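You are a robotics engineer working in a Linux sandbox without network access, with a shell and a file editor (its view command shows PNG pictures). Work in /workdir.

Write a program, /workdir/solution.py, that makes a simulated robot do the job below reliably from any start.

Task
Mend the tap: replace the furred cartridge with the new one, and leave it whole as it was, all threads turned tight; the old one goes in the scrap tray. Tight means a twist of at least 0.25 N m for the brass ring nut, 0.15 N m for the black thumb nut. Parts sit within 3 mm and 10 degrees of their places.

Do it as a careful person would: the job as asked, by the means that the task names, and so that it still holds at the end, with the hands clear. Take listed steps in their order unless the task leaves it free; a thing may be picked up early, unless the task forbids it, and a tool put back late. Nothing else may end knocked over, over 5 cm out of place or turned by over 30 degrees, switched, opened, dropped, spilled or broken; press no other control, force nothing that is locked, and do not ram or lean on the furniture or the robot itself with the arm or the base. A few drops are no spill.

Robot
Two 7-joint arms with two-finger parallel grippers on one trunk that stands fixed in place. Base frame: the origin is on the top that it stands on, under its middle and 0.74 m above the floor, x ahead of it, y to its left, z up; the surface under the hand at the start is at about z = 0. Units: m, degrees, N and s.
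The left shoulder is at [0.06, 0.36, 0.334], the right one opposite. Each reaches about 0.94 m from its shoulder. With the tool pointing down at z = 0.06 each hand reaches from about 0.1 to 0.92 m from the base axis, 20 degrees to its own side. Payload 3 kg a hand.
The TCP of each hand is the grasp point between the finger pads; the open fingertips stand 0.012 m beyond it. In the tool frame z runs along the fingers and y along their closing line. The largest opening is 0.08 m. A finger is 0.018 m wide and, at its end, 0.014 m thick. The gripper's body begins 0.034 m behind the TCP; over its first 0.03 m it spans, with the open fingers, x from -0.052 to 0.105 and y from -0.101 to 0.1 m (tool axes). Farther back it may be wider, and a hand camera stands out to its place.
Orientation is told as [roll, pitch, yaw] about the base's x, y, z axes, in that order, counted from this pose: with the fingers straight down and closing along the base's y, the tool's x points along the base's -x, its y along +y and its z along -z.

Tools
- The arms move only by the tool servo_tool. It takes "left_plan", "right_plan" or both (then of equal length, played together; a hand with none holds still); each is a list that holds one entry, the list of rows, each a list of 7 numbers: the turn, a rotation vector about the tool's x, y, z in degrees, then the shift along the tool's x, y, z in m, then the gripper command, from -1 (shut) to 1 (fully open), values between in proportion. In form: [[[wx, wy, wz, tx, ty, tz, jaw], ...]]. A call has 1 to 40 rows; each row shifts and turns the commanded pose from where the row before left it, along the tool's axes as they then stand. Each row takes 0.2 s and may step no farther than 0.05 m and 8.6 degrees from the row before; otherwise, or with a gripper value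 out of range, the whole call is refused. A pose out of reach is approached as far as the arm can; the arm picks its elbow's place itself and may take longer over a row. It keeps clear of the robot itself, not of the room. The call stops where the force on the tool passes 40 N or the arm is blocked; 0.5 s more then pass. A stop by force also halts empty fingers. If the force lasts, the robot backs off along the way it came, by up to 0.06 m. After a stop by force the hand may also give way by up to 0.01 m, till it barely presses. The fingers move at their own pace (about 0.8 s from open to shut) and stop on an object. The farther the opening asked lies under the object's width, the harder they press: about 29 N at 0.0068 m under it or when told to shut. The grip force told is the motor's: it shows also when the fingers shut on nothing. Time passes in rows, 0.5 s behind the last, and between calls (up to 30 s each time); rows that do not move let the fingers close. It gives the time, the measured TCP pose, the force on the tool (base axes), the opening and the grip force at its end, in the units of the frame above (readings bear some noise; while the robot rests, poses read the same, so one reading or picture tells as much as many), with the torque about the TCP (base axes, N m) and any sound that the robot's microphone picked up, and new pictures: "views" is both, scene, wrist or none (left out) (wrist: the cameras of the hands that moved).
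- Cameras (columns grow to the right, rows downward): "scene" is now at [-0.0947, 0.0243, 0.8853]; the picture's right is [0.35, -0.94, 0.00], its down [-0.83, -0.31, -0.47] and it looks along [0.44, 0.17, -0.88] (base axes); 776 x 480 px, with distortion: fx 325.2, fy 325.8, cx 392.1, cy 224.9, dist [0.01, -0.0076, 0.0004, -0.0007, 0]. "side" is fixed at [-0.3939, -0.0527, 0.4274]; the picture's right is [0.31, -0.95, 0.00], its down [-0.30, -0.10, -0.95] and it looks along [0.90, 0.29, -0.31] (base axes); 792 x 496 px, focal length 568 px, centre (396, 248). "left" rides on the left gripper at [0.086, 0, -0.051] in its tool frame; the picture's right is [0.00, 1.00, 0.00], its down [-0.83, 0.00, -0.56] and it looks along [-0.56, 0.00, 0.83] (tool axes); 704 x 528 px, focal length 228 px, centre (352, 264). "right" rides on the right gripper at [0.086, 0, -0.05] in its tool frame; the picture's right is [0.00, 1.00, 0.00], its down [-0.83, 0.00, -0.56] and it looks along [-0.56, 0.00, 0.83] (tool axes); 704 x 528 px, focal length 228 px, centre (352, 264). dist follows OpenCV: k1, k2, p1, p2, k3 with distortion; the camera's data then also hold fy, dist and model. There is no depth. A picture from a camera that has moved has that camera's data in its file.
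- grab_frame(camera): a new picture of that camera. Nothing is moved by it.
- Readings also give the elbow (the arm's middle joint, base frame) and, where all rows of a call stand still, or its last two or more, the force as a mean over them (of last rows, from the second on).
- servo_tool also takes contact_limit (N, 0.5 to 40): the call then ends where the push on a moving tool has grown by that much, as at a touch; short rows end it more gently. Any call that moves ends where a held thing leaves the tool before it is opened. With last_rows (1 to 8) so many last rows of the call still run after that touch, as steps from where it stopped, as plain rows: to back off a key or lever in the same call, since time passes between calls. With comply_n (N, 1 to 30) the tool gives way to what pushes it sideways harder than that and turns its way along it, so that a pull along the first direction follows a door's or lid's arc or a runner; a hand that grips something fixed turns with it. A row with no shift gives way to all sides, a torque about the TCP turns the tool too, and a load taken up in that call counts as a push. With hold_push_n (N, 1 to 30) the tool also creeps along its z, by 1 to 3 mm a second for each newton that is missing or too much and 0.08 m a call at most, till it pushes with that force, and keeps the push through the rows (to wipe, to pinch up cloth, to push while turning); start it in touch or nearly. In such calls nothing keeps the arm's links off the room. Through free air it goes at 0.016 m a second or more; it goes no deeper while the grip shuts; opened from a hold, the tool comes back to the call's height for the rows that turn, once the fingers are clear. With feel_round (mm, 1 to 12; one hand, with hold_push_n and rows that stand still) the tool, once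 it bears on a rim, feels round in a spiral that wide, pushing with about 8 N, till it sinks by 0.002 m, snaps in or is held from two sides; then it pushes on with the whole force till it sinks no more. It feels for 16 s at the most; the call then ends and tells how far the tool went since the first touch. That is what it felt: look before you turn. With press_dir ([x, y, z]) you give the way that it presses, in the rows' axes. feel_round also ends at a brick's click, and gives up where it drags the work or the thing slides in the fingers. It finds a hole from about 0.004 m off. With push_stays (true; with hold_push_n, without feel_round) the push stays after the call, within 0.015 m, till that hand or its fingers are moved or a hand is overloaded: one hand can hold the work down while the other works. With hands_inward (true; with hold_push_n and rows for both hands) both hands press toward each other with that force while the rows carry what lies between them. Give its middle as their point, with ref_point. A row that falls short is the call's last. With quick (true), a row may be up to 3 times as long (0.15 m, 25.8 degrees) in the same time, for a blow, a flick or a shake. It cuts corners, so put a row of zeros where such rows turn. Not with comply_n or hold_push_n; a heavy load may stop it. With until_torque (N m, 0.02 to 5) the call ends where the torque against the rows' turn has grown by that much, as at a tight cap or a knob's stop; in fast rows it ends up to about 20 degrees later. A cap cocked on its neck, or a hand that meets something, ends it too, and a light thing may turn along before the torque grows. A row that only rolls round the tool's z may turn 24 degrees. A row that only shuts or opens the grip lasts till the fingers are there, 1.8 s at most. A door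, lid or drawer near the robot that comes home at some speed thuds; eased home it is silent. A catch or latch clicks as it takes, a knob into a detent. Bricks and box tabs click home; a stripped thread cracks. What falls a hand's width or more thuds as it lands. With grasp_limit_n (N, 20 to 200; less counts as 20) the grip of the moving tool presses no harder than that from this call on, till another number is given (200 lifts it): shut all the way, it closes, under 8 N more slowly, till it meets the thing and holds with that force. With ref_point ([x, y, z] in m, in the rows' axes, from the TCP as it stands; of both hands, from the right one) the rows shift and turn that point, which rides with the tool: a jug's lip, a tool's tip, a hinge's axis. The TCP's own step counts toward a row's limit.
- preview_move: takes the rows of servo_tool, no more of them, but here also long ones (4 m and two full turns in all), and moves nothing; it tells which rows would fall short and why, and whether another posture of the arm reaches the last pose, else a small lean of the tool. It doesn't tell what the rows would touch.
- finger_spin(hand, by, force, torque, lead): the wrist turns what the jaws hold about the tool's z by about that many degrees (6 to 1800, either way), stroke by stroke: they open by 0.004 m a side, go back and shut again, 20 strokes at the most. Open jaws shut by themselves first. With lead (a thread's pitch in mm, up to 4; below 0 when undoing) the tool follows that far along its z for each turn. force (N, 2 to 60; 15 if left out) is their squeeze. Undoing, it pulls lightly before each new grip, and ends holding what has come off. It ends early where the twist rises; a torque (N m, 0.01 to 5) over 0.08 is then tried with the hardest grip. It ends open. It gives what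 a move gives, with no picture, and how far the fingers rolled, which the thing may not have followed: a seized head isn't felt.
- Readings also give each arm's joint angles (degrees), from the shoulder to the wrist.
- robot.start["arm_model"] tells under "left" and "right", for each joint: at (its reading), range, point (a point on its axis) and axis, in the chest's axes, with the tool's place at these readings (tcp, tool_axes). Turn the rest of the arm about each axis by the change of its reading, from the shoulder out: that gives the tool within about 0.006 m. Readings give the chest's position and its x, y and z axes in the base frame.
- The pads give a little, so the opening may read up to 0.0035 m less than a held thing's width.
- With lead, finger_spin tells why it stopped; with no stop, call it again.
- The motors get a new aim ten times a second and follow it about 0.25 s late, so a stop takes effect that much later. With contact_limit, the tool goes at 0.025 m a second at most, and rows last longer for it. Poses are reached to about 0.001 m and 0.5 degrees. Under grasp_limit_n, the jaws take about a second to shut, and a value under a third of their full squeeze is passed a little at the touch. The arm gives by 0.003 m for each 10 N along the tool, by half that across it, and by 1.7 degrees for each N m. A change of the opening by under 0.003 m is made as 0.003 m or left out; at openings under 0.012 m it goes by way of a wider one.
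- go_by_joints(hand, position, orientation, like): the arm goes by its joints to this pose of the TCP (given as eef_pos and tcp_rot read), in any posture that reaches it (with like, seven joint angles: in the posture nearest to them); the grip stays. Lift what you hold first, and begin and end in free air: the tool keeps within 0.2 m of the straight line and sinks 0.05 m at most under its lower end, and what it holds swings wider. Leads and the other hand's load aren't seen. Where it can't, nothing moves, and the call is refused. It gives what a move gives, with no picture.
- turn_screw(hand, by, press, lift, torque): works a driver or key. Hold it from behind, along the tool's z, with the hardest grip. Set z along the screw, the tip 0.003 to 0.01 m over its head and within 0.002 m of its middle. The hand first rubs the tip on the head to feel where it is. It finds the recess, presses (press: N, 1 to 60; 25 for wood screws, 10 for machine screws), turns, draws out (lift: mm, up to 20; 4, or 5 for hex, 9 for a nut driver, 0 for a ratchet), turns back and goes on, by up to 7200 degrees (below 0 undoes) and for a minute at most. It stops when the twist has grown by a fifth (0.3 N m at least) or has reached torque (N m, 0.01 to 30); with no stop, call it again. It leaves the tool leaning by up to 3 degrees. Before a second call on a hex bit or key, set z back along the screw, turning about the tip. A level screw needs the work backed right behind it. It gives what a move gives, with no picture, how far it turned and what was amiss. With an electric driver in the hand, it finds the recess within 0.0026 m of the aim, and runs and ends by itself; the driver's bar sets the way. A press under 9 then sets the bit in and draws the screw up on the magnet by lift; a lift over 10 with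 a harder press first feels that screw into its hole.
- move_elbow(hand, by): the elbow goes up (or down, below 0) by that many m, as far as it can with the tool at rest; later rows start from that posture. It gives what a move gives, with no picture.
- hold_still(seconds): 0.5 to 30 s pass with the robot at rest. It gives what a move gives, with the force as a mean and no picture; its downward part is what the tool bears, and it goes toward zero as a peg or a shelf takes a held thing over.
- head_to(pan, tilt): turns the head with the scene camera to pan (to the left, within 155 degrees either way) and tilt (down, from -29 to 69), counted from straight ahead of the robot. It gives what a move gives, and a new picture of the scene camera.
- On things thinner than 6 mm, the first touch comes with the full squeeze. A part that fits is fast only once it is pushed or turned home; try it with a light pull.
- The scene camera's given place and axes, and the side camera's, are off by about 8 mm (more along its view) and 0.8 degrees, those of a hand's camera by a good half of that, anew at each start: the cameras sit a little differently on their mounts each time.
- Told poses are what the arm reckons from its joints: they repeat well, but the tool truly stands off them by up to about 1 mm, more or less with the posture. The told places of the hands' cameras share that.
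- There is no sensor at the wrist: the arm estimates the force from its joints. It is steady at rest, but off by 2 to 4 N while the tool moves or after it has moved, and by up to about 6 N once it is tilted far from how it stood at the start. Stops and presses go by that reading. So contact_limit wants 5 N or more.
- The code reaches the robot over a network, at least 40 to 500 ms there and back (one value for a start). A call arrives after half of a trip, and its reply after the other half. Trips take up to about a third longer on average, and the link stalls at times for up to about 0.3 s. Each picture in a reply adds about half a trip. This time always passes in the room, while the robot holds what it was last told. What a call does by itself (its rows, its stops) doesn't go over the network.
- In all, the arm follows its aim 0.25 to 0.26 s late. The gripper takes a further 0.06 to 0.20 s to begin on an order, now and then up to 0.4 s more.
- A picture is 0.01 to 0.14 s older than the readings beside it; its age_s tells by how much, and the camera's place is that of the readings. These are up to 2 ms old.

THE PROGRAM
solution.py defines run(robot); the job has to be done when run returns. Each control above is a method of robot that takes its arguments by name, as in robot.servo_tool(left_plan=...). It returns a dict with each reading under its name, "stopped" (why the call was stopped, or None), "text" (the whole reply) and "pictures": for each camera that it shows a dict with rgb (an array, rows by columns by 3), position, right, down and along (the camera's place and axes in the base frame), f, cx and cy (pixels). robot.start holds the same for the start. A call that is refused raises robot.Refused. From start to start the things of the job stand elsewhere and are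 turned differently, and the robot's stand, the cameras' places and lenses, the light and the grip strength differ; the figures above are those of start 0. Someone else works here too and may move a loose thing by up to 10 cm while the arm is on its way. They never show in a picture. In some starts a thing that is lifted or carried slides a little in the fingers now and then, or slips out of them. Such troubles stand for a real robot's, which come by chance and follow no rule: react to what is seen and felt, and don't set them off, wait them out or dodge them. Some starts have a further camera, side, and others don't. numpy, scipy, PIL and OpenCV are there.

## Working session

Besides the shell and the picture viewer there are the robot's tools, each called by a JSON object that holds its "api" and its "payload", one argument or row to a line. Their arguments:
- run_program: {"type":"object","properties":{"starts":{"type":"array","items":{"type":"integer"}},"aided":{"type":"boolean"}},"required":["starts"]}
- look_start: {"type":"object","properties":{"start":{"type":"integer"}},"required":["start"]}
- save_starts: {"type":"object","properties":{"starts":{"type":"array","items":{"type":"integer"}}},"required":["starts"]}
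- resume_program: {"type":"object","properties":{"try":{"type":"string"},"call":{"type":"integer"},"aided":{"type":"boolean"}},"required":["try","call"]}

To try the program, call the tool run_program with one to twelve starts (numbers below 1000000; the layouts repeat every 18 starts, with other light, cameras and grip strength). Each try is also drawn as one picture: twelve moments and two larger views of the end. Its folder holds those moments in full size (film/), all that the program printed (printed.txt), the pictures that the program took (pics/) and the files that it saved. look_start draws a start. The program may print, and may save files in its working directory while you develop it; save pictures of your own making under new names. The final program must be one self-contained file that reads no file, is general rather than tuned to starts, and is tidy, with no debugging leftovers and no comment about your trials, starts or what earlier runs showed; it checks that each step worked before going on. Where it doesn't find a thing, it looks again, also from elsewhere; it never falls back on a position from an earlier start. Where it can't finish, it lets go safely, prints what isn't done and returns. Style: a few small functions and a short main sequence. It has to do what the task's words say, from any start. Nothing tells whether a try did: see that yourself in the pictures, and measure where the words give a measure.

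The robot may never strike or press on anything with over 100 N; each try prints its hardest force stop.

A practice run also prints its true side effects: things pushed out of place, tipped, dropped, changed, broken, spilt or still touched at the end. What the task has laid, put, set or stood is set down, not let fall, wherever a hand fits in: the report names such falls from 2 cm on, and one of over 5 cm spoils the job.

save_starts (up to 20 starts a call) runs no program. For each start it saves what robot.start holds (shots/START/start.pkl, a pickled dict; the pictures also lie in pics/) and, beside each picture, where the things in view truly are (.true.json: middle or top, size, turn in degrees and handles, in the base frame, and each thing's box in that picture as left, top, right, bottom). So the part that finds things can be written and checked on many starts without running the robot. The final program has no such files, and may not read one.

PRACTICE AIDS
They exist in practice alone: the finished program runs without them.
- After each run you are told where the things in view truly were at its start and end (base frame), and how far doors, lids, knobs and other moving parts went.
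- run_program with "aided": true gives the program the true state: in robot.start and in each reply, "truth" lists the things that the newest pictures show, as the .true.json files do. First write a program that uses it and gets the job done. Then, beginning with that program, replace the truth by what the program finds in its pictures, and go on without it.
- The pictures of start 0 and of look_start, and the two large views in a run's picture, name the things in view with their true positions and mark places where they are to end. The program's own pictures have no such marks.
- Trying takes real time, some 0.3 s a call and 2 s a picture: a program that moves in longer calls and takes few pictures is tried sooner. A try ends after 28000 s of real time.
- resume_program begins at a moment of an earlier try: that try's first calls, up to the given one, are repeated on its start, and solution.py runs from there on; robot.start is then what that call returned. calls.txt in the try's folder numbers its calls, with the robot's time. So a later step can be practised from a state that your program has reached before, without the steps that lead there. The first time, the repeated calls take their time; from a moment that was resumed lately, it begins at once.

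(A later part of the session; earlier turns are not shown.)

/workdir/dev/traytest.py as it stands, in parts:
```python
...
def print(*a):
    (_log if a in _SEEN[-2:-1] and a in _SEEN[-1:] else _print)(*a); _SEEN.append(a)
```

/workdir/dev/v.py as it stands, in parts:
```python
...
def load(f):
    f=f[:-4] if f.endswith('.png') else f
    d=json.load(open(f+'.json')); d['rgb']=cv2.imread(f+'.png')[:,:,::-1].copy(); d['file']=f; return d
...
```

{"api": "run_program", "payload": {
  "starts": [218,219,220,221,222,223,224,225,226,229,231,232]
}}

```text
start 218: the program ran to its end; ended at 883 s after 297 calls; force stops 0; side effects: none; picture: runs/046_start218/film.png
truly, at the start (base frame, m): cartridge middle [0.474, 0.271, 0.04], turned 94.0 degrees; mixer lever middle [0.353, 0.226, 0.139], turned -135.0 degrees; chrome cover middle [0.375, 0.247, 0.112], turned -135.0 degrees; black thumb nut middle [0.375, 0.247, 0.158], turned -135.0 degrees; mixer scrap top [0.184, 0.071, 0.004], turned -135.0 degrees; leaflet middle [0.607, -0.009, 0.133], turned -132.0 degrees
truly, at the end (base frame, m): cartridge middle [0.374, 0.248, 0.117], turned -135.0 degrees; mixer lever middle [0.353, 0.226, 0.139], turned -135.0 degrees; chrome cover middle [0.375, 0.247, 0.112], turned -134.0 degrees; black thumb nut middle [0.375, 0.247, 0.158], turned -46.0 degrees; furred cartridge middle [0.184, 0.071, 0.044], turned 180.0 degrees; mixer scrap top [0.184, 0.071, 0.004], turned -135.0 degrees; scrap tray middle [0.184, 0.071, 0.015], turned -135.0 degrees; leaflet middle [0.607, -0.009, 0.133], turned -132.0 degrees
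The tap is mended.

start 219: the simulator could not run this start; take another

start 220: the program ran to its end; ended at 1147 s after 401 calls; force stops 0; side effects: none; picture: runs/046_start220/film.png
truly, at the start (base frame, m): cartridge middle [0.353, 0.143, 0.04], turned 32.0 degrees; mixer lever middle [0.353, 0.226, 0.139], turned -135.0 degrees; chrome cover middle [0.375, 0.247, 0.112], turned -135.0 degrees; black thumb nut middle [0.375, 0.247, 0.158], turned -135.0 degrees; mixer scrap top [0.184, 0.071, 0.004], turned -135.0 degrees; leaflet middle [0.616, 0.125, 0.133], turned -128.0 degrees
truly, at the end (base frame, m): cartridge middle [0.374, 0.248, 0.117], turned -135.0 degrees; mixer lever middle [0.353, 0.225, 0.139], turned -135.0 degrees; chrome cover middle [0.375, 0.247, 0.112], turned -132.0 degrees; black thumb nut middle [0.375, 0.247, 0.158], turned -49.0 degrees; furred cartridge middle [0.184, 0.07, 0.044], turned 179.0 degrees; mixer scrap top [0.184, 0.071, 0.004], turned -135.0 degrees; leaflet middle [0.616, 0.125, 0.133], turned -128.0 degrees; scrap tray middle [0.184, 0.071, 0.015], turned -135.0 degrees
Trying again: the new cartridge slipped.
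Trying again: the jaws did not get what they were to take.
Trying again: the brass ring nut is not where it was.
Trying again: the chrome cover is not on its seat.
The tap is mended.

start 221: the program ran to its end; ended at 950 s after 329 calls; force stops 0; side effects: none; picture: runs/046_start221/film.png
truly, at the start (base frame, m): cartridge middle [0.202, 0.253, 0.04], turned -47.0 degrees; mixer lever middle [0.353, 0.226, 0.139], turned -135.0 degrees; chrome cover middle [0.375, 0.247, 0.112], turned -135.0 degrees; black thumb nut middle [0.375, 0.247, 0.158], turned -135.0 degrees; mixer scrap top [0.184, 0.071, 0.004], turned -135.0 degrees; leaflet middle [0.637, 0.13, 0.133], turned -148.0 degrees
truly, at the end (base frame, m): cartridge middle [0.374, 0.248, 0.117], turned -135.0 degrees; mixer lever middle [0.353, 0.226, 0.139], turned -135.0 degrees; chrome cover middle [0.375, 0.247, 0.112], turned -134.0 degrees; black thumb nut middle [0.375, 0.247, 0.158], turned -58.0 degrees; furred cartridge middle [0.184, 0.07, 0.044], turned 180.0 degrees; mixer scrap top [0.184, 0.071, 0.004], turned -135.0 degrees; leaflet middle [0.637, 0.13, 0.133], turned -148.0 degrees; scrap tray middle [0.184, 0.071, 0.015], turned -135.0 degrees
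The tap is mended.

start 222: the program ran to its end; ended at 1571 s after 547 calls; force stops 0; side effects: none; picture: runs/046_start222/film.png
truly, at the start (base frame, m): cartridge middle [0.166, -0.071, 0.04], turned 124.0 degrees; mixer lever middle [0.34, -0.212, 0.139], turned -45.0 degrees; chrome cover middle [0.318, -0.191, 0.112], turned -45.0 degrees; black thumb nut middle [0.318, -0.191, 0.158], turned -45.0 degrees; mixer scrap top [0.495, -0.382, 0.004], turned -45.0 degrees; leaflet middle [0.582, -0.022, 0.133], turned -26.0 degrees; scrap tray middle [0.495, -0.382, 0.015], turned -45.0 degrees
truly, at the end (base frame, m): cartridge middle [0.166, -0.071, 0.04], turned 124.0 degrees; mixer lever middle [0.395, -0.552, 0.011], turned -105.0 degrees; brass ring nut middle [0.458, -0.646, 0.009], turned 1.0 degrees; chrome cover middle [0.197, 0.015, 0.014], turned -18.0 degrees; black thumb nut middle [0.257, -0.046, 0.009], turned 88.0 degrees; furred cartridge middle [0.302, -0.208, 0.128], turned -43.0 degrees; mixer scrap top [0.495, -0.382, 0.004], turned -45.0 degrees
Trying again: the mixer lever slipped.
Trying again: the furred cartridge slipped.
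Stopped: the furred cartridge is not to be found. Not done: scrap the furred cartridge, fit on the new cartridge, fit on the brass ring nut, fit on the chrome cover, fit on the mixer lever, fit on the black thumb nut.

start 223: the program ran to its end; ended at 1043 s after 356 calls; force stops 0; side effects: none; picture: runs/046_start223/film.png
truly, at the start (base frame, m): cartridge middle [0.304, 0.49, 0.04], turned 7.0 degrees; mixer lever middle [0.353, 0.226, 0.139], turned -135.0 degrees; chrome cover middle [0.375, 0.247, 0.112], turned -135.0 degrees; black thumb nut middle [0.375, 0.247, 0.158], turned -135.0 degrees; mixer scrap top [0.184, 0.071, 0.004], turned -135.0 degrees; leaflet middle [0.558, 0.044, 0.133], turned -153.0 degrees
truly, at the end (base frame, m): cartridge middle [0.374, 0.248, 0.117], turned -136.0 degrees; mixer lever middle [0.353, 0.226, 0.139], turned -136.0 degrees; chrome cover middle [0.375, 0.247, 0.112], turned -135.0 degrees; black thumb nut middle [0.375, 0.247, 0.158], turned -47.0 degrees; furred cartridge middle [0.184, 0.069, 0.044], turned -180.0 degrees; mixer scrap top [0.184, 0.071, 0.004], turned -135.0 degrees; leaflet middle [0.558, 0.044, 0.133], turned -153.0 degrees; scrap tray middle [0.184, 0.071, 0.015], turned -135.0 degrees
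Trying again: the new cartridge slipped.
Trying again: the chrome cover is not on its seat.
The tap is mended.

start 224: the program ran to its end; ended at 1069 s after 352 calls; force stops 1, the hardest at 40 N; side effects: none; picture: runs/046_start224/film.png
truly, at the start (base frame, m): cartridge middle [0.265, -0.092, 0.04], turned 12.0 degrees; mixer lever middle [0.34, -0.212, 0.139], turned -45.0 degrees; chrome cover middle [0.318, -0.191, 0.112], turned -45.0 degrees; black thumb nut middle [0.318, -0.191, 0.158], turned -45.0 degrees; mixer scrap top [0.495, -0.382, 0.004], turned -45.0 degrees; leaflet middle [0.581, -0.022, 0.133], turned -30.0 degrees; scrap tray middle [0.495, -0.382, 0.015], turned -45.0 degrees
truly, at the end (base frame, m): cartridge middle [0.317, -0.192, 0.117], turned -45.0 degrees; mixer lever middle [0.34, -0.213, 0.139], turned -45.0 degrees; chrome cover middle [0.318, -0.191, 0.112], turned -45.0 degrees; black thumb nut middle [0.318, -0.191, 0.158], turned 40.0 degrees; furred cartridge middle [0.495, -0.383, 0.044], turned -90.0 degrees; mixer scrap top [0.495, -0.382, 0.004], turned -45.0 degrees; leaflet middle [0.581, -0.022, 0.133], turned -30.0 degrees; scrap tray middle [0.495, -0.382, 0.015], turned -45.0 degrees
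Trying again: the fingers met something on the way down.
Trying again: the brass ring nut is not where it was.
The tap is mended.

start 225: the program ran to its end; ended at 1003 s after 318 calls; force stops 0; side effects: none; picture: runs/046_start225/film.png
truly, at the start (base frame, m): cartridge middle [0.47, 0.339, 0.04], turned 40.0 degrees; mixer lever middle [0.353, 0.226, 0.139], turned -135.0 degrees; chrome cover middle [0.375, 0.247, 0.112], turned -135.0 degrees; black thumb nut middle [0.375, 0.247, 0.158], turned -135.0 degrees; mixer scrap top [0.184, 0.071, 0.004], turned -135.0 degrees; leaflet middle [0.494, -0.022, 0.133], turned -128.0 degrees
truly, at the end (base frame, m): cartridge middle [0.374, 0.248, 0.117], turned -134.0 degrees; mixer lever middle [0.353, 0.225, 0.139], turned -134.0 degrees; chrome cover middle [0.375, 0.247, 0.112], turned -135.0 degrees; black thumb nut middle [0.375, 0.247, 0.158], turned 15.0 degrees; furred cartridge middle [0.185, 0.07, 0.044], turned 179.0 degrees; mixer scrap top [0.184, 0.071, 0.004], turned -135.0 degrees; leaflet middle [0.494, -0.022, 0.133], turned -128.0 degrees; scrap tray middle [0.184, 0.071, 0.015], turned -135.0 degrees
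The tap is mended.

start 226: the program ran to its end; ended at 1138 s after 400 calls; force stops 0; side effects: none; picture: runs/046_start226/film.png
truly, at the start (base frame, m): cartridge middle [0.22, -0.266, 0.04], turned -53.0 degrees; mixer lever middle [0.34, -0.212, 0.139], turned -45.0 degrees; chrome cover middle [0.318, -0.191, 0.112], turned -45.0 degrees; black thumb nut middle [0.318, -0.191, 0.158], turned -45.0 degrees; mixer scrap top [0.495, -0.382, 0.004], turned -45.0 degrees; leaflet middle [0.592, -0.084, 0.133], turned -27.0 degrees
truly, at the end (base frame, m): cartridge middle [0.317, -0.192, 0.117], turned -44.0 degrees; mixer lever middle [0.34, -0.213, 0.139], turned -45.0 degrees; chrome cover middle [0.318, -0.191, 0.112], turned -45.0 degrees; black thumb nut middle [0.318, -0.191, 0.158], turned 19.0 degrees; furred cartridge middle [0.496, -0.382, 0.044], turned -72.0 degrees; mixer scrap top [0.495, -0.382, 0.004], turned -45.0 degrees; leaflet middle [0.592, -0.084, 0.133], turned -27.0 degrees; scrap tray middle [0.495, -0.382, 0.015], turned -45.0 degrees
Trying again: the brass ring nut slipped.
Trying again: the mixer lever does not go on.
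The tap is mended.

start 229: the program ran to its end; ended at 1197 s after 428 calls; force stops 0; side effects: none; picture: runs/046_start229/film.png
truly, at the start (base frame, m): cartridge middle [0.084, -0.163, 0.04], turned 69.0 degrees; mixer lever middle [0.34, -0.212, 0.139], turned -45.0 degrees; chrome cover middle [0.318, -0.191, 0.112], turned -45.0 degrees; black thumb nut middle [0.318, -0.191, 0.158], turned -45.0 degrees; mixer scrap top [0.495, -0.382, 0.004], turned -45.0 degrees; leaflet middle [0.566, -0.01, 0.133], turned -61.0 degrees; scrap tray middle [0.495, -0.382, 0.015], turned -45.0 degrees
truly, at the end (base frame, m): cartridge middle [0.317, -0.192, 0.117], turned -46.0 degrees; mixer lever middle [0.34, -0.213, 0.139], turned -46.0 degrees; chrome cover middle [0.318, -0.191, 0.112], turned -44.0 degrees; black thumb nut middle [0.318, -0.191, 0.158], turned -35.0 degrees; furred cartridge middle [0.496, -0.383, 0.044], turned -72.0 degrees; mixer scrap top [0.495, -0.382, 0.004], turned -45.0 degrees; leaflet middle [0.566, -0.01, 0.133], turned -61.0 degrees; scrap tray middle [0.495, -0.382, 0.015], turned -45.0 degrees
Trying again: the new cartridge slipped.
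Trying again: the black thumb nut is not where it was.
Trying again: the new cartridge does not go on.
The tap is mended.

start 231: the program ran to its end; ended at 1106 s after 358 calls; force stops 0; side effects: none; picture: runs/046_start231/film.png
truly, at the start (base frame, m): cartridge middle [0.15, -0.081, 0.04], turned 14.0 degrees; mixer lever middle [0.34, -0.212, 0.139], turned -45.0 degrees; chrome cover middle [0.318, -0.191, 0.112], turned -45.0 degrees; black thumb nut middle [0.318, -0.191, 0.158], turned -45.0 degrees; mixer scrap top [0.495, -0.382, 0.004], turned -45.0 degrees; leaflet middle [0.625, -0.032, 0.133], turned -35.0 degrees; scrap tray middle [0.495, -0.382, 0.015], turned -45.0 degrees
truly, at the end (base frame, m): cartridge middle [0.317, -0.192, 0.117], turned -45.0 degrees; mixer lever middle [0.34, -0.213, 0.139], turned -45.0 degrees; chrome cover middle [0.318, -0.191, 0.112], turned -45.0 degrees; black thumb nut middle [0.318, -0.191, 0.158], turned 86.0 degrees; mixer scrap top [0.495, -0.382, 0.004], turned -45.0 degrees; scrap tray middle [0.495, -0.382, 0.015], turned -45.0 degrees; leaflet middle [0.625, -0.032, 0.133], turned -35.0 degrees
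Trying again: the jaws did not get what they were to take.
Trying again: the brass ring nut is not where it was.
The tap is mended.

start 232: the program ran to its end; ended at 989 s after 339 calls; force stops 0; side effects: none; picture: runs/046_start232/film.png
truly, at the start (base frame, m): cartridge middle [0.341, 0.376, 0.04], turned 54.0 degrees; mixer lever middle [0.318, 0.19, 0.139], turned -135.0 degrees; chrome cover middle [0.339, 0.212, 0.112], turned -135.0 degrees; black thumb nut middle [0.339, 0.212, 0.158], turned -135.0 degrees; mixer scrap top [0.148, 0.035, 0.004], turned -135.0 degrees; leaflet middle [0.539, 0.08, 0.133], turned -148.0 degrees
truly, at the end (base frame, m): cartridge middle [0.339, 0.213, 0.117], turned -136.0 degrees; mixer lever middle [0.318, 0.19, 0.139], turned -136.0 degrees; chrome cover middle [0.339, 0.212, 0.112], turned -135.0 degrees; black thumb nut middle [0.339, 0.212, 0.158], turned -46.0 degrees; furred cartridge middle [0.148, 0.034, 0.044], turned 144.0 degrees; mixer scrap top [0.149, 0.035, 0.004], turned -135.0 degrees; leaflet middle [0.539, 0.08, 0.133], turned -148.0 degrees; scrap tray middle [0.149, 0.035, 0.015], turned -135.0 degrees
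The tap is mended.
```

```bash
cd /workdir; awk '$2>470 && $2<760' runs/046_start222/calls.txt | awk '{printf "%s@%d:%s ", $1,$2,substr($4,1,2)}' | sed 's/[0-9]*@[0-9]*:go //g'
```

```text
138@472:se 139@473:mo 142@477:gr 143@481:se 144@484:se 145@485:se 146@488:se 147@488:gr 148@490:se 151@494:gr 152@496:se 153@499:se 154@500:se 155@501:se 156@501:se 157@503:se 158@505:se 159@508:se 160@509:se 161@510:se 163@513:gr 165@517:gr 167@521:gr 169@528:gr 170@530:se 172@535:se 173@535:gr 175@539:gr 177@548:gr 179@552:gr 180@554:se 182@558:se 183@558:gr 185@568:gr 187@572:gr 189@576:gr 191@587:gr 193@591:gr 195@595:gr 197@603:gr 199@607:gr 201@611:gr 203@623:gr 205@629:se 206@629:gr 207@630:se 209@635:se 210@635:gr 211@645:se 213@646:gr 214@647:se 216@652:se 217@652:gr 218@653:se 220@658:se 221@658:gr 223@667:gr 225@671:gr 227@675:gr 229@682:gr 230@683:se 232@689:se 233@689:gr 234@690:se 236@695:se 237@695:gr 238@704:se 240@705:gr 242@711:se 243@711:gr 244@713:se 246@718:se 247@718:gr 249@727:gr 250@728:se 252@734:se 253@734:gr 255@738:gr 257@747:gr 259@751:gr 261@755:gr 
```

View /workdir/runs/046_start222/film.png

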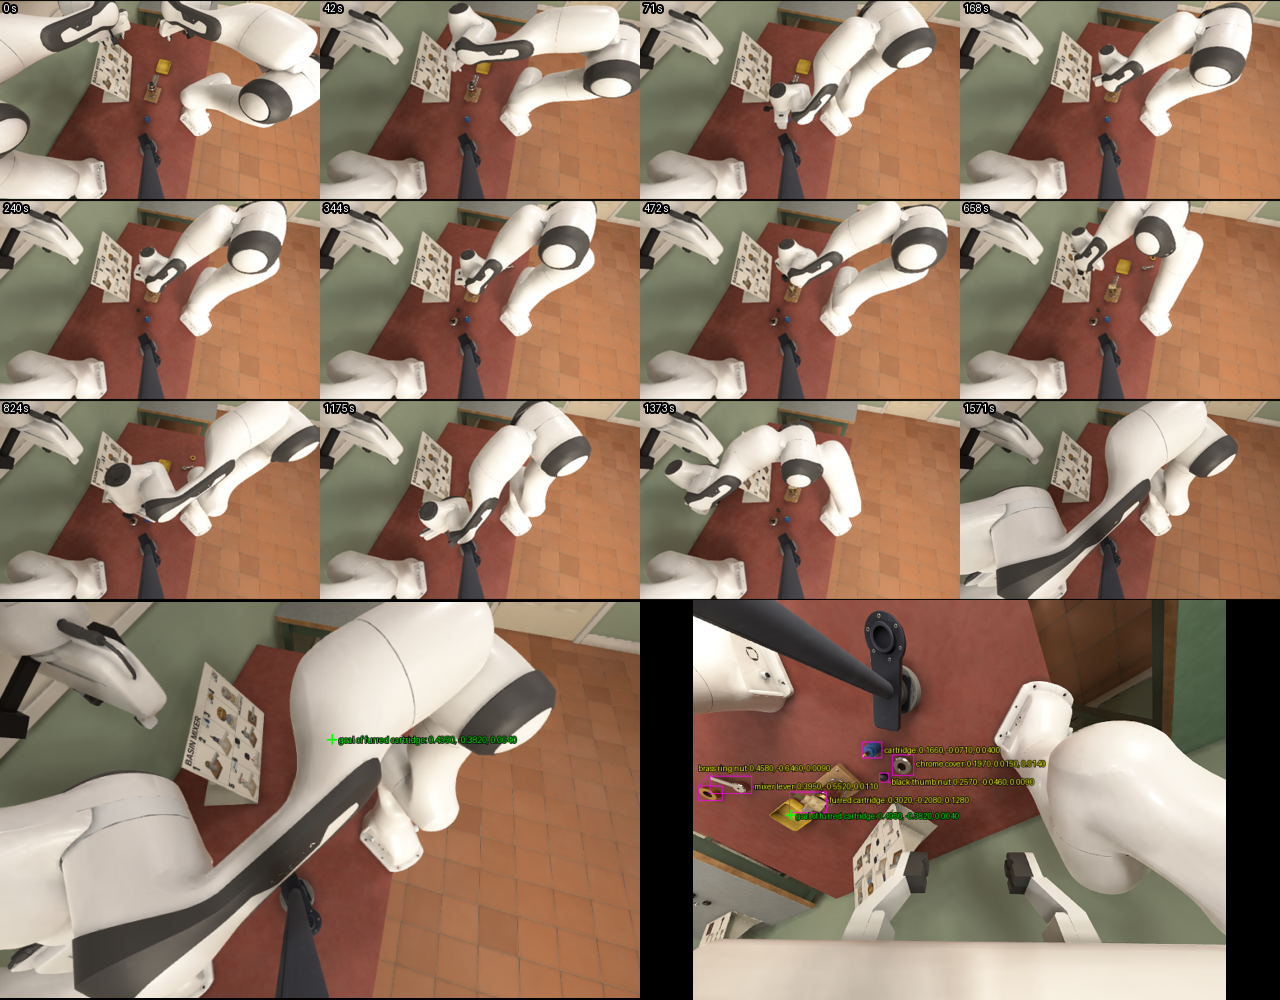

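```bash
cd /workdir && python3 - <<'E'
import glob,json,numpy as np,cv2
d='runs/046_start222'
grabs=[int(l.split()[0]) for l in open(d+'/calls.txt') if 'grab_frame' in l]
pics=[p for p in sorted(glob.glob(d+'/pics/*.png')) if '/000_' not in p]
c=np.array([.302,-.208,.128]); L=[]
for g,p in zip(grabs,pics):
    j=json.load(open(p[:-3]+'json')); r=c-j['position']; z=r@j['along']
    if g>=151 and z>0: L.append((round(float(np.linalg.norm(r)),3),g,p,np.array([r@j['right'],r@j['down']])/z*j['f']+(352,264)))
sel=sorted(L,key=lambda l:l[0])[:9]+[l for l in L if l[1] in (163,165,167)]
print([l[:2] for l in sel]); ims=[]
for dist,g,p,uv in sel:
    h=int(16/dist); im=cv2.getRectSubPix(cv2.imread(p),(2*h,2*h),tuple(uv)); im=cv2.resize(im,(260,260),interpolation=cv2.INTER_CUBIC); cv2.putText(im,str(g),(5,20),0,.6,(255,255,255),2); ims.append(im)
cv2.imwrite('/tmp/m.png',np.vstack([np.hstack(ims[:6]),np.hstack(ims[6:])]))
E
```

```text
[(0.092, 201), (0.093, 361), (0.097, 396), (0.1, 341), (0.126, 329), (0.13, 279), (0.138, 151), (0.138, 339), (0.141, 187), (0.278, 163), (0.271, 165), (0.284, 167)]
```

View /tmp/m.png

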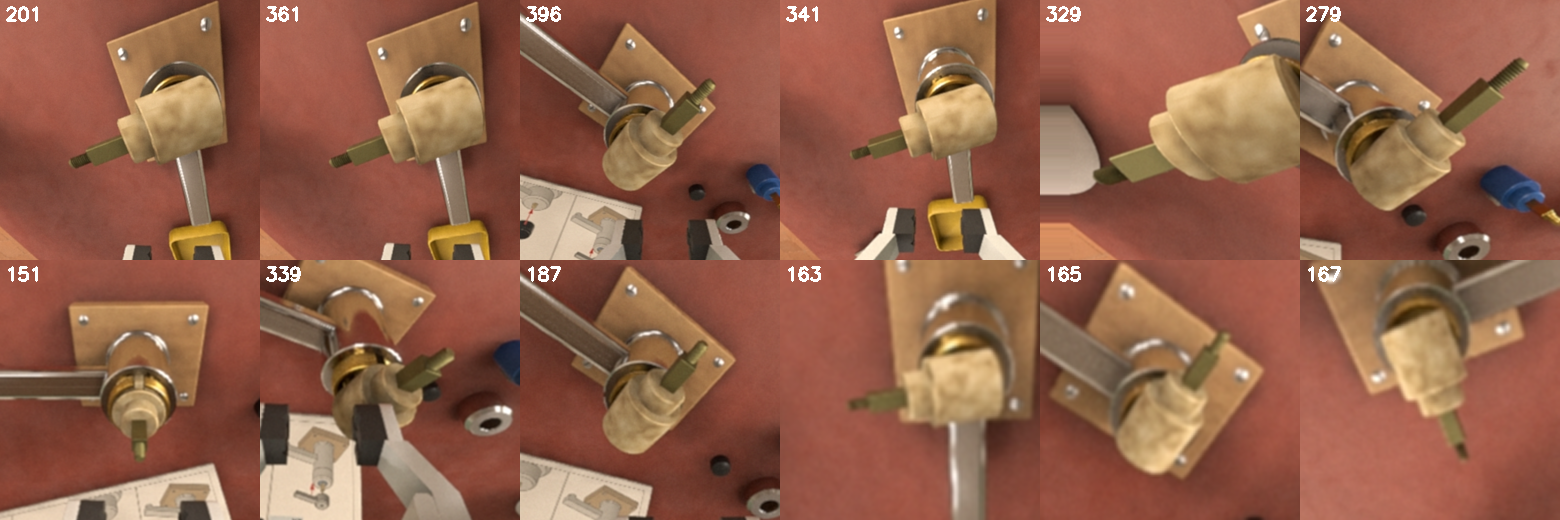

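```bash
cd /workdir && cat > dev/grabs.py <<'E'
import glob,json,sys,numpy as np
d=sys.argv[1]; t0,t1=map(float,sys.argv[2:4])
grabs=[l.split() for l in open(d+'/calls.txt') if 'grab_frame' in l]
pics=[p for p in sorted(glob.glob(d+'/pics/*.png')) if '/000_' not in p]
C=np.eye(4); C[:3]=np.transpose([(0,1,0),(-.829,0,-.559),(-.559,0,.829),(.086,0,-.05)]); o=[]
for g,p in zip(grabs,pics):
    j=json.load(open(p[:-3]+'json')); T=np.eye(4); T[:3]=np.transpose([j[k] for k in ('right','down','along','position')]); T=T@np.linalg.inv(C)
    if t0<=float(g[1])<=t1: o.append('%s@%d(%d %d %d)'%(g[0],float(g[1]),*T[:3,3]*1000))
print(d[-3:],' '.join(o))
E
for s in 220 224 231; do python3 dev/grabs.py runs/046_start$s 520 760; done
```

```text
220 178@522(353 143 339) 180@526(353 144 339) 182@530(352 144 339) 184@535(350 147 148) 186@539(351 147 148) 188@543(351 147 148) 191@562(351 147 152) 200@582(375 248 200) 213@613(374 246 199) 216@618(633 494 109) 225@635(633 494 108) 227@638(633 493 119) 229@642(632 494 119) 231@647(632 493 119) 236@667(596 455 109) 246@685(374 248 200)
224 178@522(558 -752 186) 180@526(555 -750 186) 183@539(557 -750 152) 192@555(316 -188 199) 200@590(315 -190 200) 203@595(477 -530 108) 211@607(475 -529 109) 213@609(475 -530 119) 215@613(477 -531 119) 217@617(475 -533 119) 222@633(513 -574 108) 229@648(318 -191 199)
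231 164@531(570 -773 160) 170@547(543 -763 188) 172@552(544 -763 188) 174@556(543 -762 187) 177@571(545 -763 153) 185@589(317 -190 200) 191@602(316 -190 200) 195@609(445 -623 110) 207@630(444 -623 109) 209@632(444 -623 121) 211@637(445 -624 120) 213@641(443 -624 120) 215@643(444 -625 341) 217@648(445 -624 340) 219@652(444 -623 340) 221@665(353 -603 121) 223@669(355 -604 120) 225@674(353 -604 120) 230@694(353 -604 110) 241@715(318 -191 201)
```

```bash
cd /workdir && wc -l src/*.py solution.py && cat src/e_find.py
```

```text
   139 src/a_geometry.py
   251 src/b_things.py
   225 src/c_sight.py
   282 src/d_arm.py
   203 src/e_find.py
   428 src/f_job.py
  1528 solution.py
  3056 total


# ----------------------------------------------------------------- finding

HIGH = 0.34   # a hand at this height is over everything on the table


class Lookout:
    """Moves the hands about the table, one at a time, and finds things with their cameras."""

    def __init__(self, robot):
        self.robot, self.arms = robot, [Arm(robot, hand) for hand in ("left", "right")]
        self.scene = Scene([arm.shoulder for arm in self.arms])
        self.arm = self.worker = None

    def other(self, arm):
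        return self.arms[arm is self.arms[0]]

    def obstacles(self, arm, *without):
        """What an arm has to keep clear of while the other is parked."""
        return np.r_[self.scene.obstacles(*without), self.other(arm).points_at_rest]

    def in_the_way(self):
        """What the working arm has to keep clear of now."""
        other = self.other(self.arm)
        return np.r_[self.scene.obstacles(), other.points(other.read("joint angles"))]

    def go(self, goal):
        self.arm.travel(goal, self.in_the_way())

    def use(self, arm):
        """Park the other arm, and work with this one from now on."""
        self.arm = self.other(arm)
        if not self.arm.parked:
            self.go(self.arm.parking)
        self.arm = arm
        if not arm.calibrated:
            self.calibrate()

    def look(self):
        arm = self.arm
        screens = [(arm, gripper(arm.gap), arm.pose)]
        if arm.load:
            screens.append((arm.load, arm.load.solids, arm.pose @ arm.grasp))
        picture = self.robot.grab_frame(camera=arm.hand)["pictures"][arm.hand]
        return View(picture, self.scene, arm.mount, screens)

    def look_around(self, at, height):
        """Views of a point from three sides, from as near over it and as near that height as the arm can."""
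        arm, views, points = self.arm, [], self.in_the_way()
        levels = height + np.arange(-0.12, 0.2, 0.04)
        stations = np.concatenate([grid(at, 0.24, 0.04) + z * Z for z in levels if z > 0.11])
        stations = stations[norm((stations - (*at[:2], height)) * (1, 1, 0.5), axis=1).argsort()]
        for roll in (-80, 45, 170)[::1 if arm.read("joint angles")[6] > -45 else -1]:
            for station in stations:
                goal = pose(station, heading(station - arm.shoulder) + arm.side * roll) @ DOWN
                joints = arm.solve(goal)
                if joints is None or arm.mishaps_near(goal) or not arm.in_free_air(joints, points):
                    continue
                if arm.route(goal, points):
                    self.go(goal)
                    views.append(self.look())
                    break
        return views

    def guess(self, thing, views, middle, radius, step):
        """Rough poses of a thing near a point. A part may be on the table, in the tray or caught on the tap's stem."""
        scene, places, patches = self.scene, grid(middle, radius, step), []
        places = places[scene.from_edge(places) > -0.02]
        if thing in scene.parts:
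            places[:, 2] = scene.floor(places)
            by_tray = (abs(apply(inv(scene.tray.pose), places)[:, :2]) < scene.tray.high[:2] + 0.01).all(1)
            patches, places = list(coloured_patches(thing, views, places[by_tray])), places[~by_tray]
            if norm(middle[:2] - scene.tap.pose[:2, 3]) < radius + 0.02:
                patches.append(scene.tap.pose[:3, 3] + np.outer(np.arange(thing.seat, 0.165, 0.002), Z))
        return guesses(thing, views, chain(patches, coloured_patches(thing, views, places)), step, thing.rests)

    def recognise(self, thing, views, middle, radius):
        """The likeliest pose of a thing near a point, if it is sure enough, or None."""
        scene, found = self.scene, self.guess(thing, views, middle, radius, thing.size / 20)
        ways_up = [[where for where in found if round(tilt(where) / 45) == way] for way in range(5)]
        starts = [where for alike in ways_up for where in alike[:6]]
        if thing in scene.parts:
            starts += [scene.settled(thing, fit(thing, start, views, FREE)) for start in starts]
        where, share = likeliest(thing, [start for start in starts if scene.may_be_at(thing, start)], views, FLAT)
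        if share and thing in (scene.old, scene.new):
            where, share = likeliest(thing, [where @ pose(yaw=spin) for spin in YAWS], views, FLAT)
        return scene.tidied(thing, where) if share > thing.sure and scene.may_be_at(thing, where) else None

    def head_views(self):
        yield [View(self.robot.start["pictures"]["scene"], self.scene)]
        yield [View(self.robot.start["pictures"][arm.hand], self.scene) for arm in self.arms]
        for pan in (35, 0, -35):
            yield [View(self.robot.head_to(pan=pan, tilt=60)["pictures"]["scene"], self.scene)]

    def survey(self):
        """Find the tap, choose the arm that works on it, and find all else on the table."""
        scene = self.scene
        whole = scene.whole_tap(scene.parts[:3])
        found = (self.recognise(whole, views, np.array([0.4, 0]), 0.65) for views in self.head_views())
        where = next((where for where in found if where is not None), None)
        if where is None:
            raise GiveUp("the tap is not to be seen")
        scene.place_tap(where, scene.parts[:5])
        self.worker = min(self.arms, key=lambda arm: norm(where[:3, 3] - arm.shoulder))
        self.use(self.worker)
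        for arm in self.arms:
            arm.choose_parking((0.62, 0.56, 0.5), scene.obstacles())
        self.use(self.worker)
        self.find_missing(where[:3, 3])

    def find_missing(self, near):
        for thing in [self.scene.tray] + self.scene.parts:
            if thing.pose is None and thing is not self.arm.load:
                self.search(thing, near)

    def find_leaflet(self, views, near):
        for views in chain([views], self.head_views()):
            self.scene.leaflet.pose = self.recognise(self.scene.leaflet, views, near, 0.6)
            if self.scene.leaflet.pose is not None:
                return
        raise GiveUp("the leaflet, which the hands must keep clear of, is not to be seen")

    def calibrate(self):
        """Correct the camera's told place by the tap, seen from all sides. The worker also maps the table."""
        arm, scene = self.arm, self.scene
        stack, at = scene.stack(), scene.tap.pose[:3, 3]
        whole, views = scene.whole_tap(stack), []
        for height in (HIGH, 0.21):
            views += self.look_around(at, height)
            if scene.leaflet.pose is None:
                self.find_leaflet(views, at)
        step = whole.size / 40
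        patches = coloured_patches(whole, views, grid(at, 0.05, step))
        starts = guesses(whole, views, patches, step, [pose(yaw=heading(scene.tap.pose[:3, 0]))])
        where = fit(whole, (starts + [scene.tap.pose])[0], views, FLAT, (0.003, 0.003, 0.005) + (0.005,) * 3,
                    reaches=(20, 16, 12, 8, 6, 4, 3, 2, 2))
        if evidence(whole, where, views)[1] < whole.sure:
            raise Retry("the tap is not seen well enough")
        arm.mount, arm.calibrated = inv(views[0].told) @ views[0].pose, True
        if arm is self.worker:
            scene.place_tap(where, stack)
            points = grid(at, 0.8, 0.02)
            bare = [view.sees(points) & (view.shows("table", points, 2) > 0.3) for view in views]
            scene.map_table(points, np.any(bare, axis=0))

    def confirm(self, thing):
        """Take one picture; if the thing is about where it should be, set its pose right."""
        leeway = ON_STEM if self.scene.on_tap(thing.pose) else FLAT
        where, share = measure(thing, thing.pose, [self.look()], leeway)
        thing.pose = self.scene.tidied(thing, where) if share > thing.sure else None
        return thing.pose is not None

    def is_bare(self, at, radius):
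        """Take one picture; tell whether nothing has been put on the table round a point."""
        view, points = self.look(), grid(at, radius, 0.004)
        in_plain_view = np.all([view.sees(points + aside) for aside in grid((0, 0), 0.015, 0.01)], axis=0)
        return (view.shows("table", points[in_plain_view], 2) < 0.1).sum() < 18

    def inspect(self, thing, at):
        """Look closely at a place; tell whether the thing lies there, in whatever way."""
        thing.pose = None
        views = self.look_around(at, at[2] + max(0.12, thing.high[2] + 0.07))
        thing.pose = self.recognise(thing, views, at, 0.02 + thing.size / 2)
        return thing.pose is not None

    def search(self, thing, near):
        """Look for a thing from high up, first around a point and then from other places."""
        thing.pose = None
        others = [spot for spot in grid(near, 0.6, 0.2) if cdist([spot], self.scene.table).min() < 0.05]
        for station in [near] + sorted(others, key=lambda spot: norm(spot - near))[1:]:
            if not self.arm.load:
                self.use(self.worker if norm(station - self.worker.shoulder) < 0.85 else self.other(self.worker))
            views = self.look_around(station, HIGH)
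            starts = distinct(self.guess(thing, views, station, 0.4, thing.size / 12), thing.size / 8)
            leads = [fit(thing, start, views, FLAT, reaches=(5, 3, 2, 2)) for start in starts[:20]]
            for lead in distinct(sorted(leads, key=lambda lead: -evidence(thing, lead, views)[0]), thing.size / 2)[:3]:
                if self.inspect(thing, lead[:3, 3]):
                    return
        raise GiveUp(f"the {thing.name} is not to be found")

    def find(self, thing, near):
        if not self.inspect(thing, near):
            self.search(thing, near)

    def check_on(self, thing):
        """Make sure where a thing is that should be under the hand; tell whether it was there."""
        expected = thing.pose
        if not self.confirm(thing):
            self.find(thing, expected[:3, 3])
        return apart(thing.pose, expected) < 0.01 and turned(thing.pose, expected) < 15

    def check_grasp(self):
        """Look whether the load has slid in the fingers, across the line of sight, and note how it sits then."""
        arm, view = self.arm, self.look()
        expected = arm.pose @ arm.grasp
        where, _ = measure(arm.load, expected, [view], IN_HAND, axes=arm.pose)
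        ray = expected[:3, 3] - view.pose[:3, 3]
        if tilt(inv(expected) @ where) > 4:
            arm.grasp = inv(arm.pose) @ where
            raise Retry(f"the {arm.load.name} turned in the fingers")
        if norm(np.cross(where[:3, 3] - expected[:3, 3], ray / norm(ray))) > 0.0018:
            arm.grasp = inv(arm.pose) @ twist((where - expected)[:3, 3]) @ expected
```

```bash
cd /workdir && cat dev/tray211.py && ls runs/046_start222/pics | tail -40 && cat runs/046_start222/printed.txt | tail -30
```

```text
import os; os.environ['OMP_NUM_THREADS']=os.environ['OPENBLAS_NUM_THREADS']='1'
exec(open('/workdir/dev/plan.py').read())
d='/workdir/runs/043_start211'
grabs=[int(l.split()[0]) for l in open(d+'/calls.txt') if 'grab_frame' in l]
pics=[p for p in sorted(glob.glob(d+'/pics/*.png')) if '/000_' not in p]
J,S,T=job(211%18)
for p in S.parts[:4]: p.pose=None
C=np.eye(4); C[:3]=np.transpose([(0,1,0),(-.829,0,-.559),(-.559,0,.829),(.086,0,-.05)])
def view(i,mount=np.eye(4)):
    v=View(load(pics[grabs.index(i)]),S,mount); v.screens=[(None,gripper(.03 if i<350 else .08),v.told@inv(C))]; return v
vs=[view(i) for i in grabs if 139<=i<=161]
S.tray.pose=fit(S.tray,S.tray.pose,vs,FLAT,(0.003, 0.003, 0.005) + (0.005,) * 3); M=inv(vs[0].told)@vs[0].pose; print(show(M),P(S.tray.pose))
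_lk=likeliest; SH_=[0,0]
def likeliest(*a,**k): r=_lk(*a,**k); SH_[:]=r; return r
g=[i for i in grabs if 139<=i<=381]; sets=[g[k:k+3] for k in range(0,len(g),3)]
sets=[s for s in sets if all('right' in pics[grabs.index(i)] for i in s)]
near=[s for s in sets if norm(np.mean([(view(i).told@inv(C))[:2,3] for i in s],0)-S.tray.pose[:2,3])<.08]
for CONTRAST,CAP in eval(sys.argv[1]):
  for s in near[::2]:
    vs=[view(i,M) for i in s]; at=on_table((vs[0].told@inv(C))[:3,3]); c=time.process_time()
    w=J.recognise(S.ring,vs,at,.02+S.ring.size/2); print(CONTRAST,CAP,s[0],(at*1000).round()[:2],'z%.2f'%vs[0].pose[2,3],P(SH_[0]),'%.2f'%SH_[1],w is not None,'cpu %.1f'%(time.process_time()-c))
  vs=[view(i,M) for i in sets[0]]; thing=S.ring; station=on_table((vs[0].told@inv(C))[:3,3])
  starts = distinct(J.guess(thing, vs, station, 0.4, thing.size / 12), thing.size / 8)
  leads = [fit(thing, start, vs, FLAT, reaches=(5, 3, 2, 2)) for start in starts[:20]]
  print([(P(l),np.round(evidence(thing,l,vs),2).tolist()) for l in distinct(sorted(leads, key=lambda lead: -evidence(thing, lead, vs)[0]), thing.size / 2)[:3]])
538_right.json
538_right.png
542_right.json
542_right.png
545_right.json
545_right.png
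549_right.json
549_right.png
551_right.json
551_right.png
554_right.json
554_right.png
556_right.json
556_right.png
558_right.json
558_right.png
563_right.json
563_right.png
567_right.json
567_right.png
571_right.json
571_right.png
576_right.json
576_right.png
578_right.json
578_right.png
580_right.json
580_right.png
582_right.json
582_right.png
584_right.json
584_right.png
586_right.json
586_right.png
590_right.json
590_right.png
593_right.json
593_right.png
595_right.json
595_right.png
Trying again: the mixer lever slipped.
Trying again: the furred cartridge slipped.
Stopped: the furred cartridge is not to be found. Not done: scrap the furred cartridge, fit on the new cartridge, fit on the brass ring nut, fit on the chrome cover, fit on the mixer lever, fit on the black thumb nut.
```

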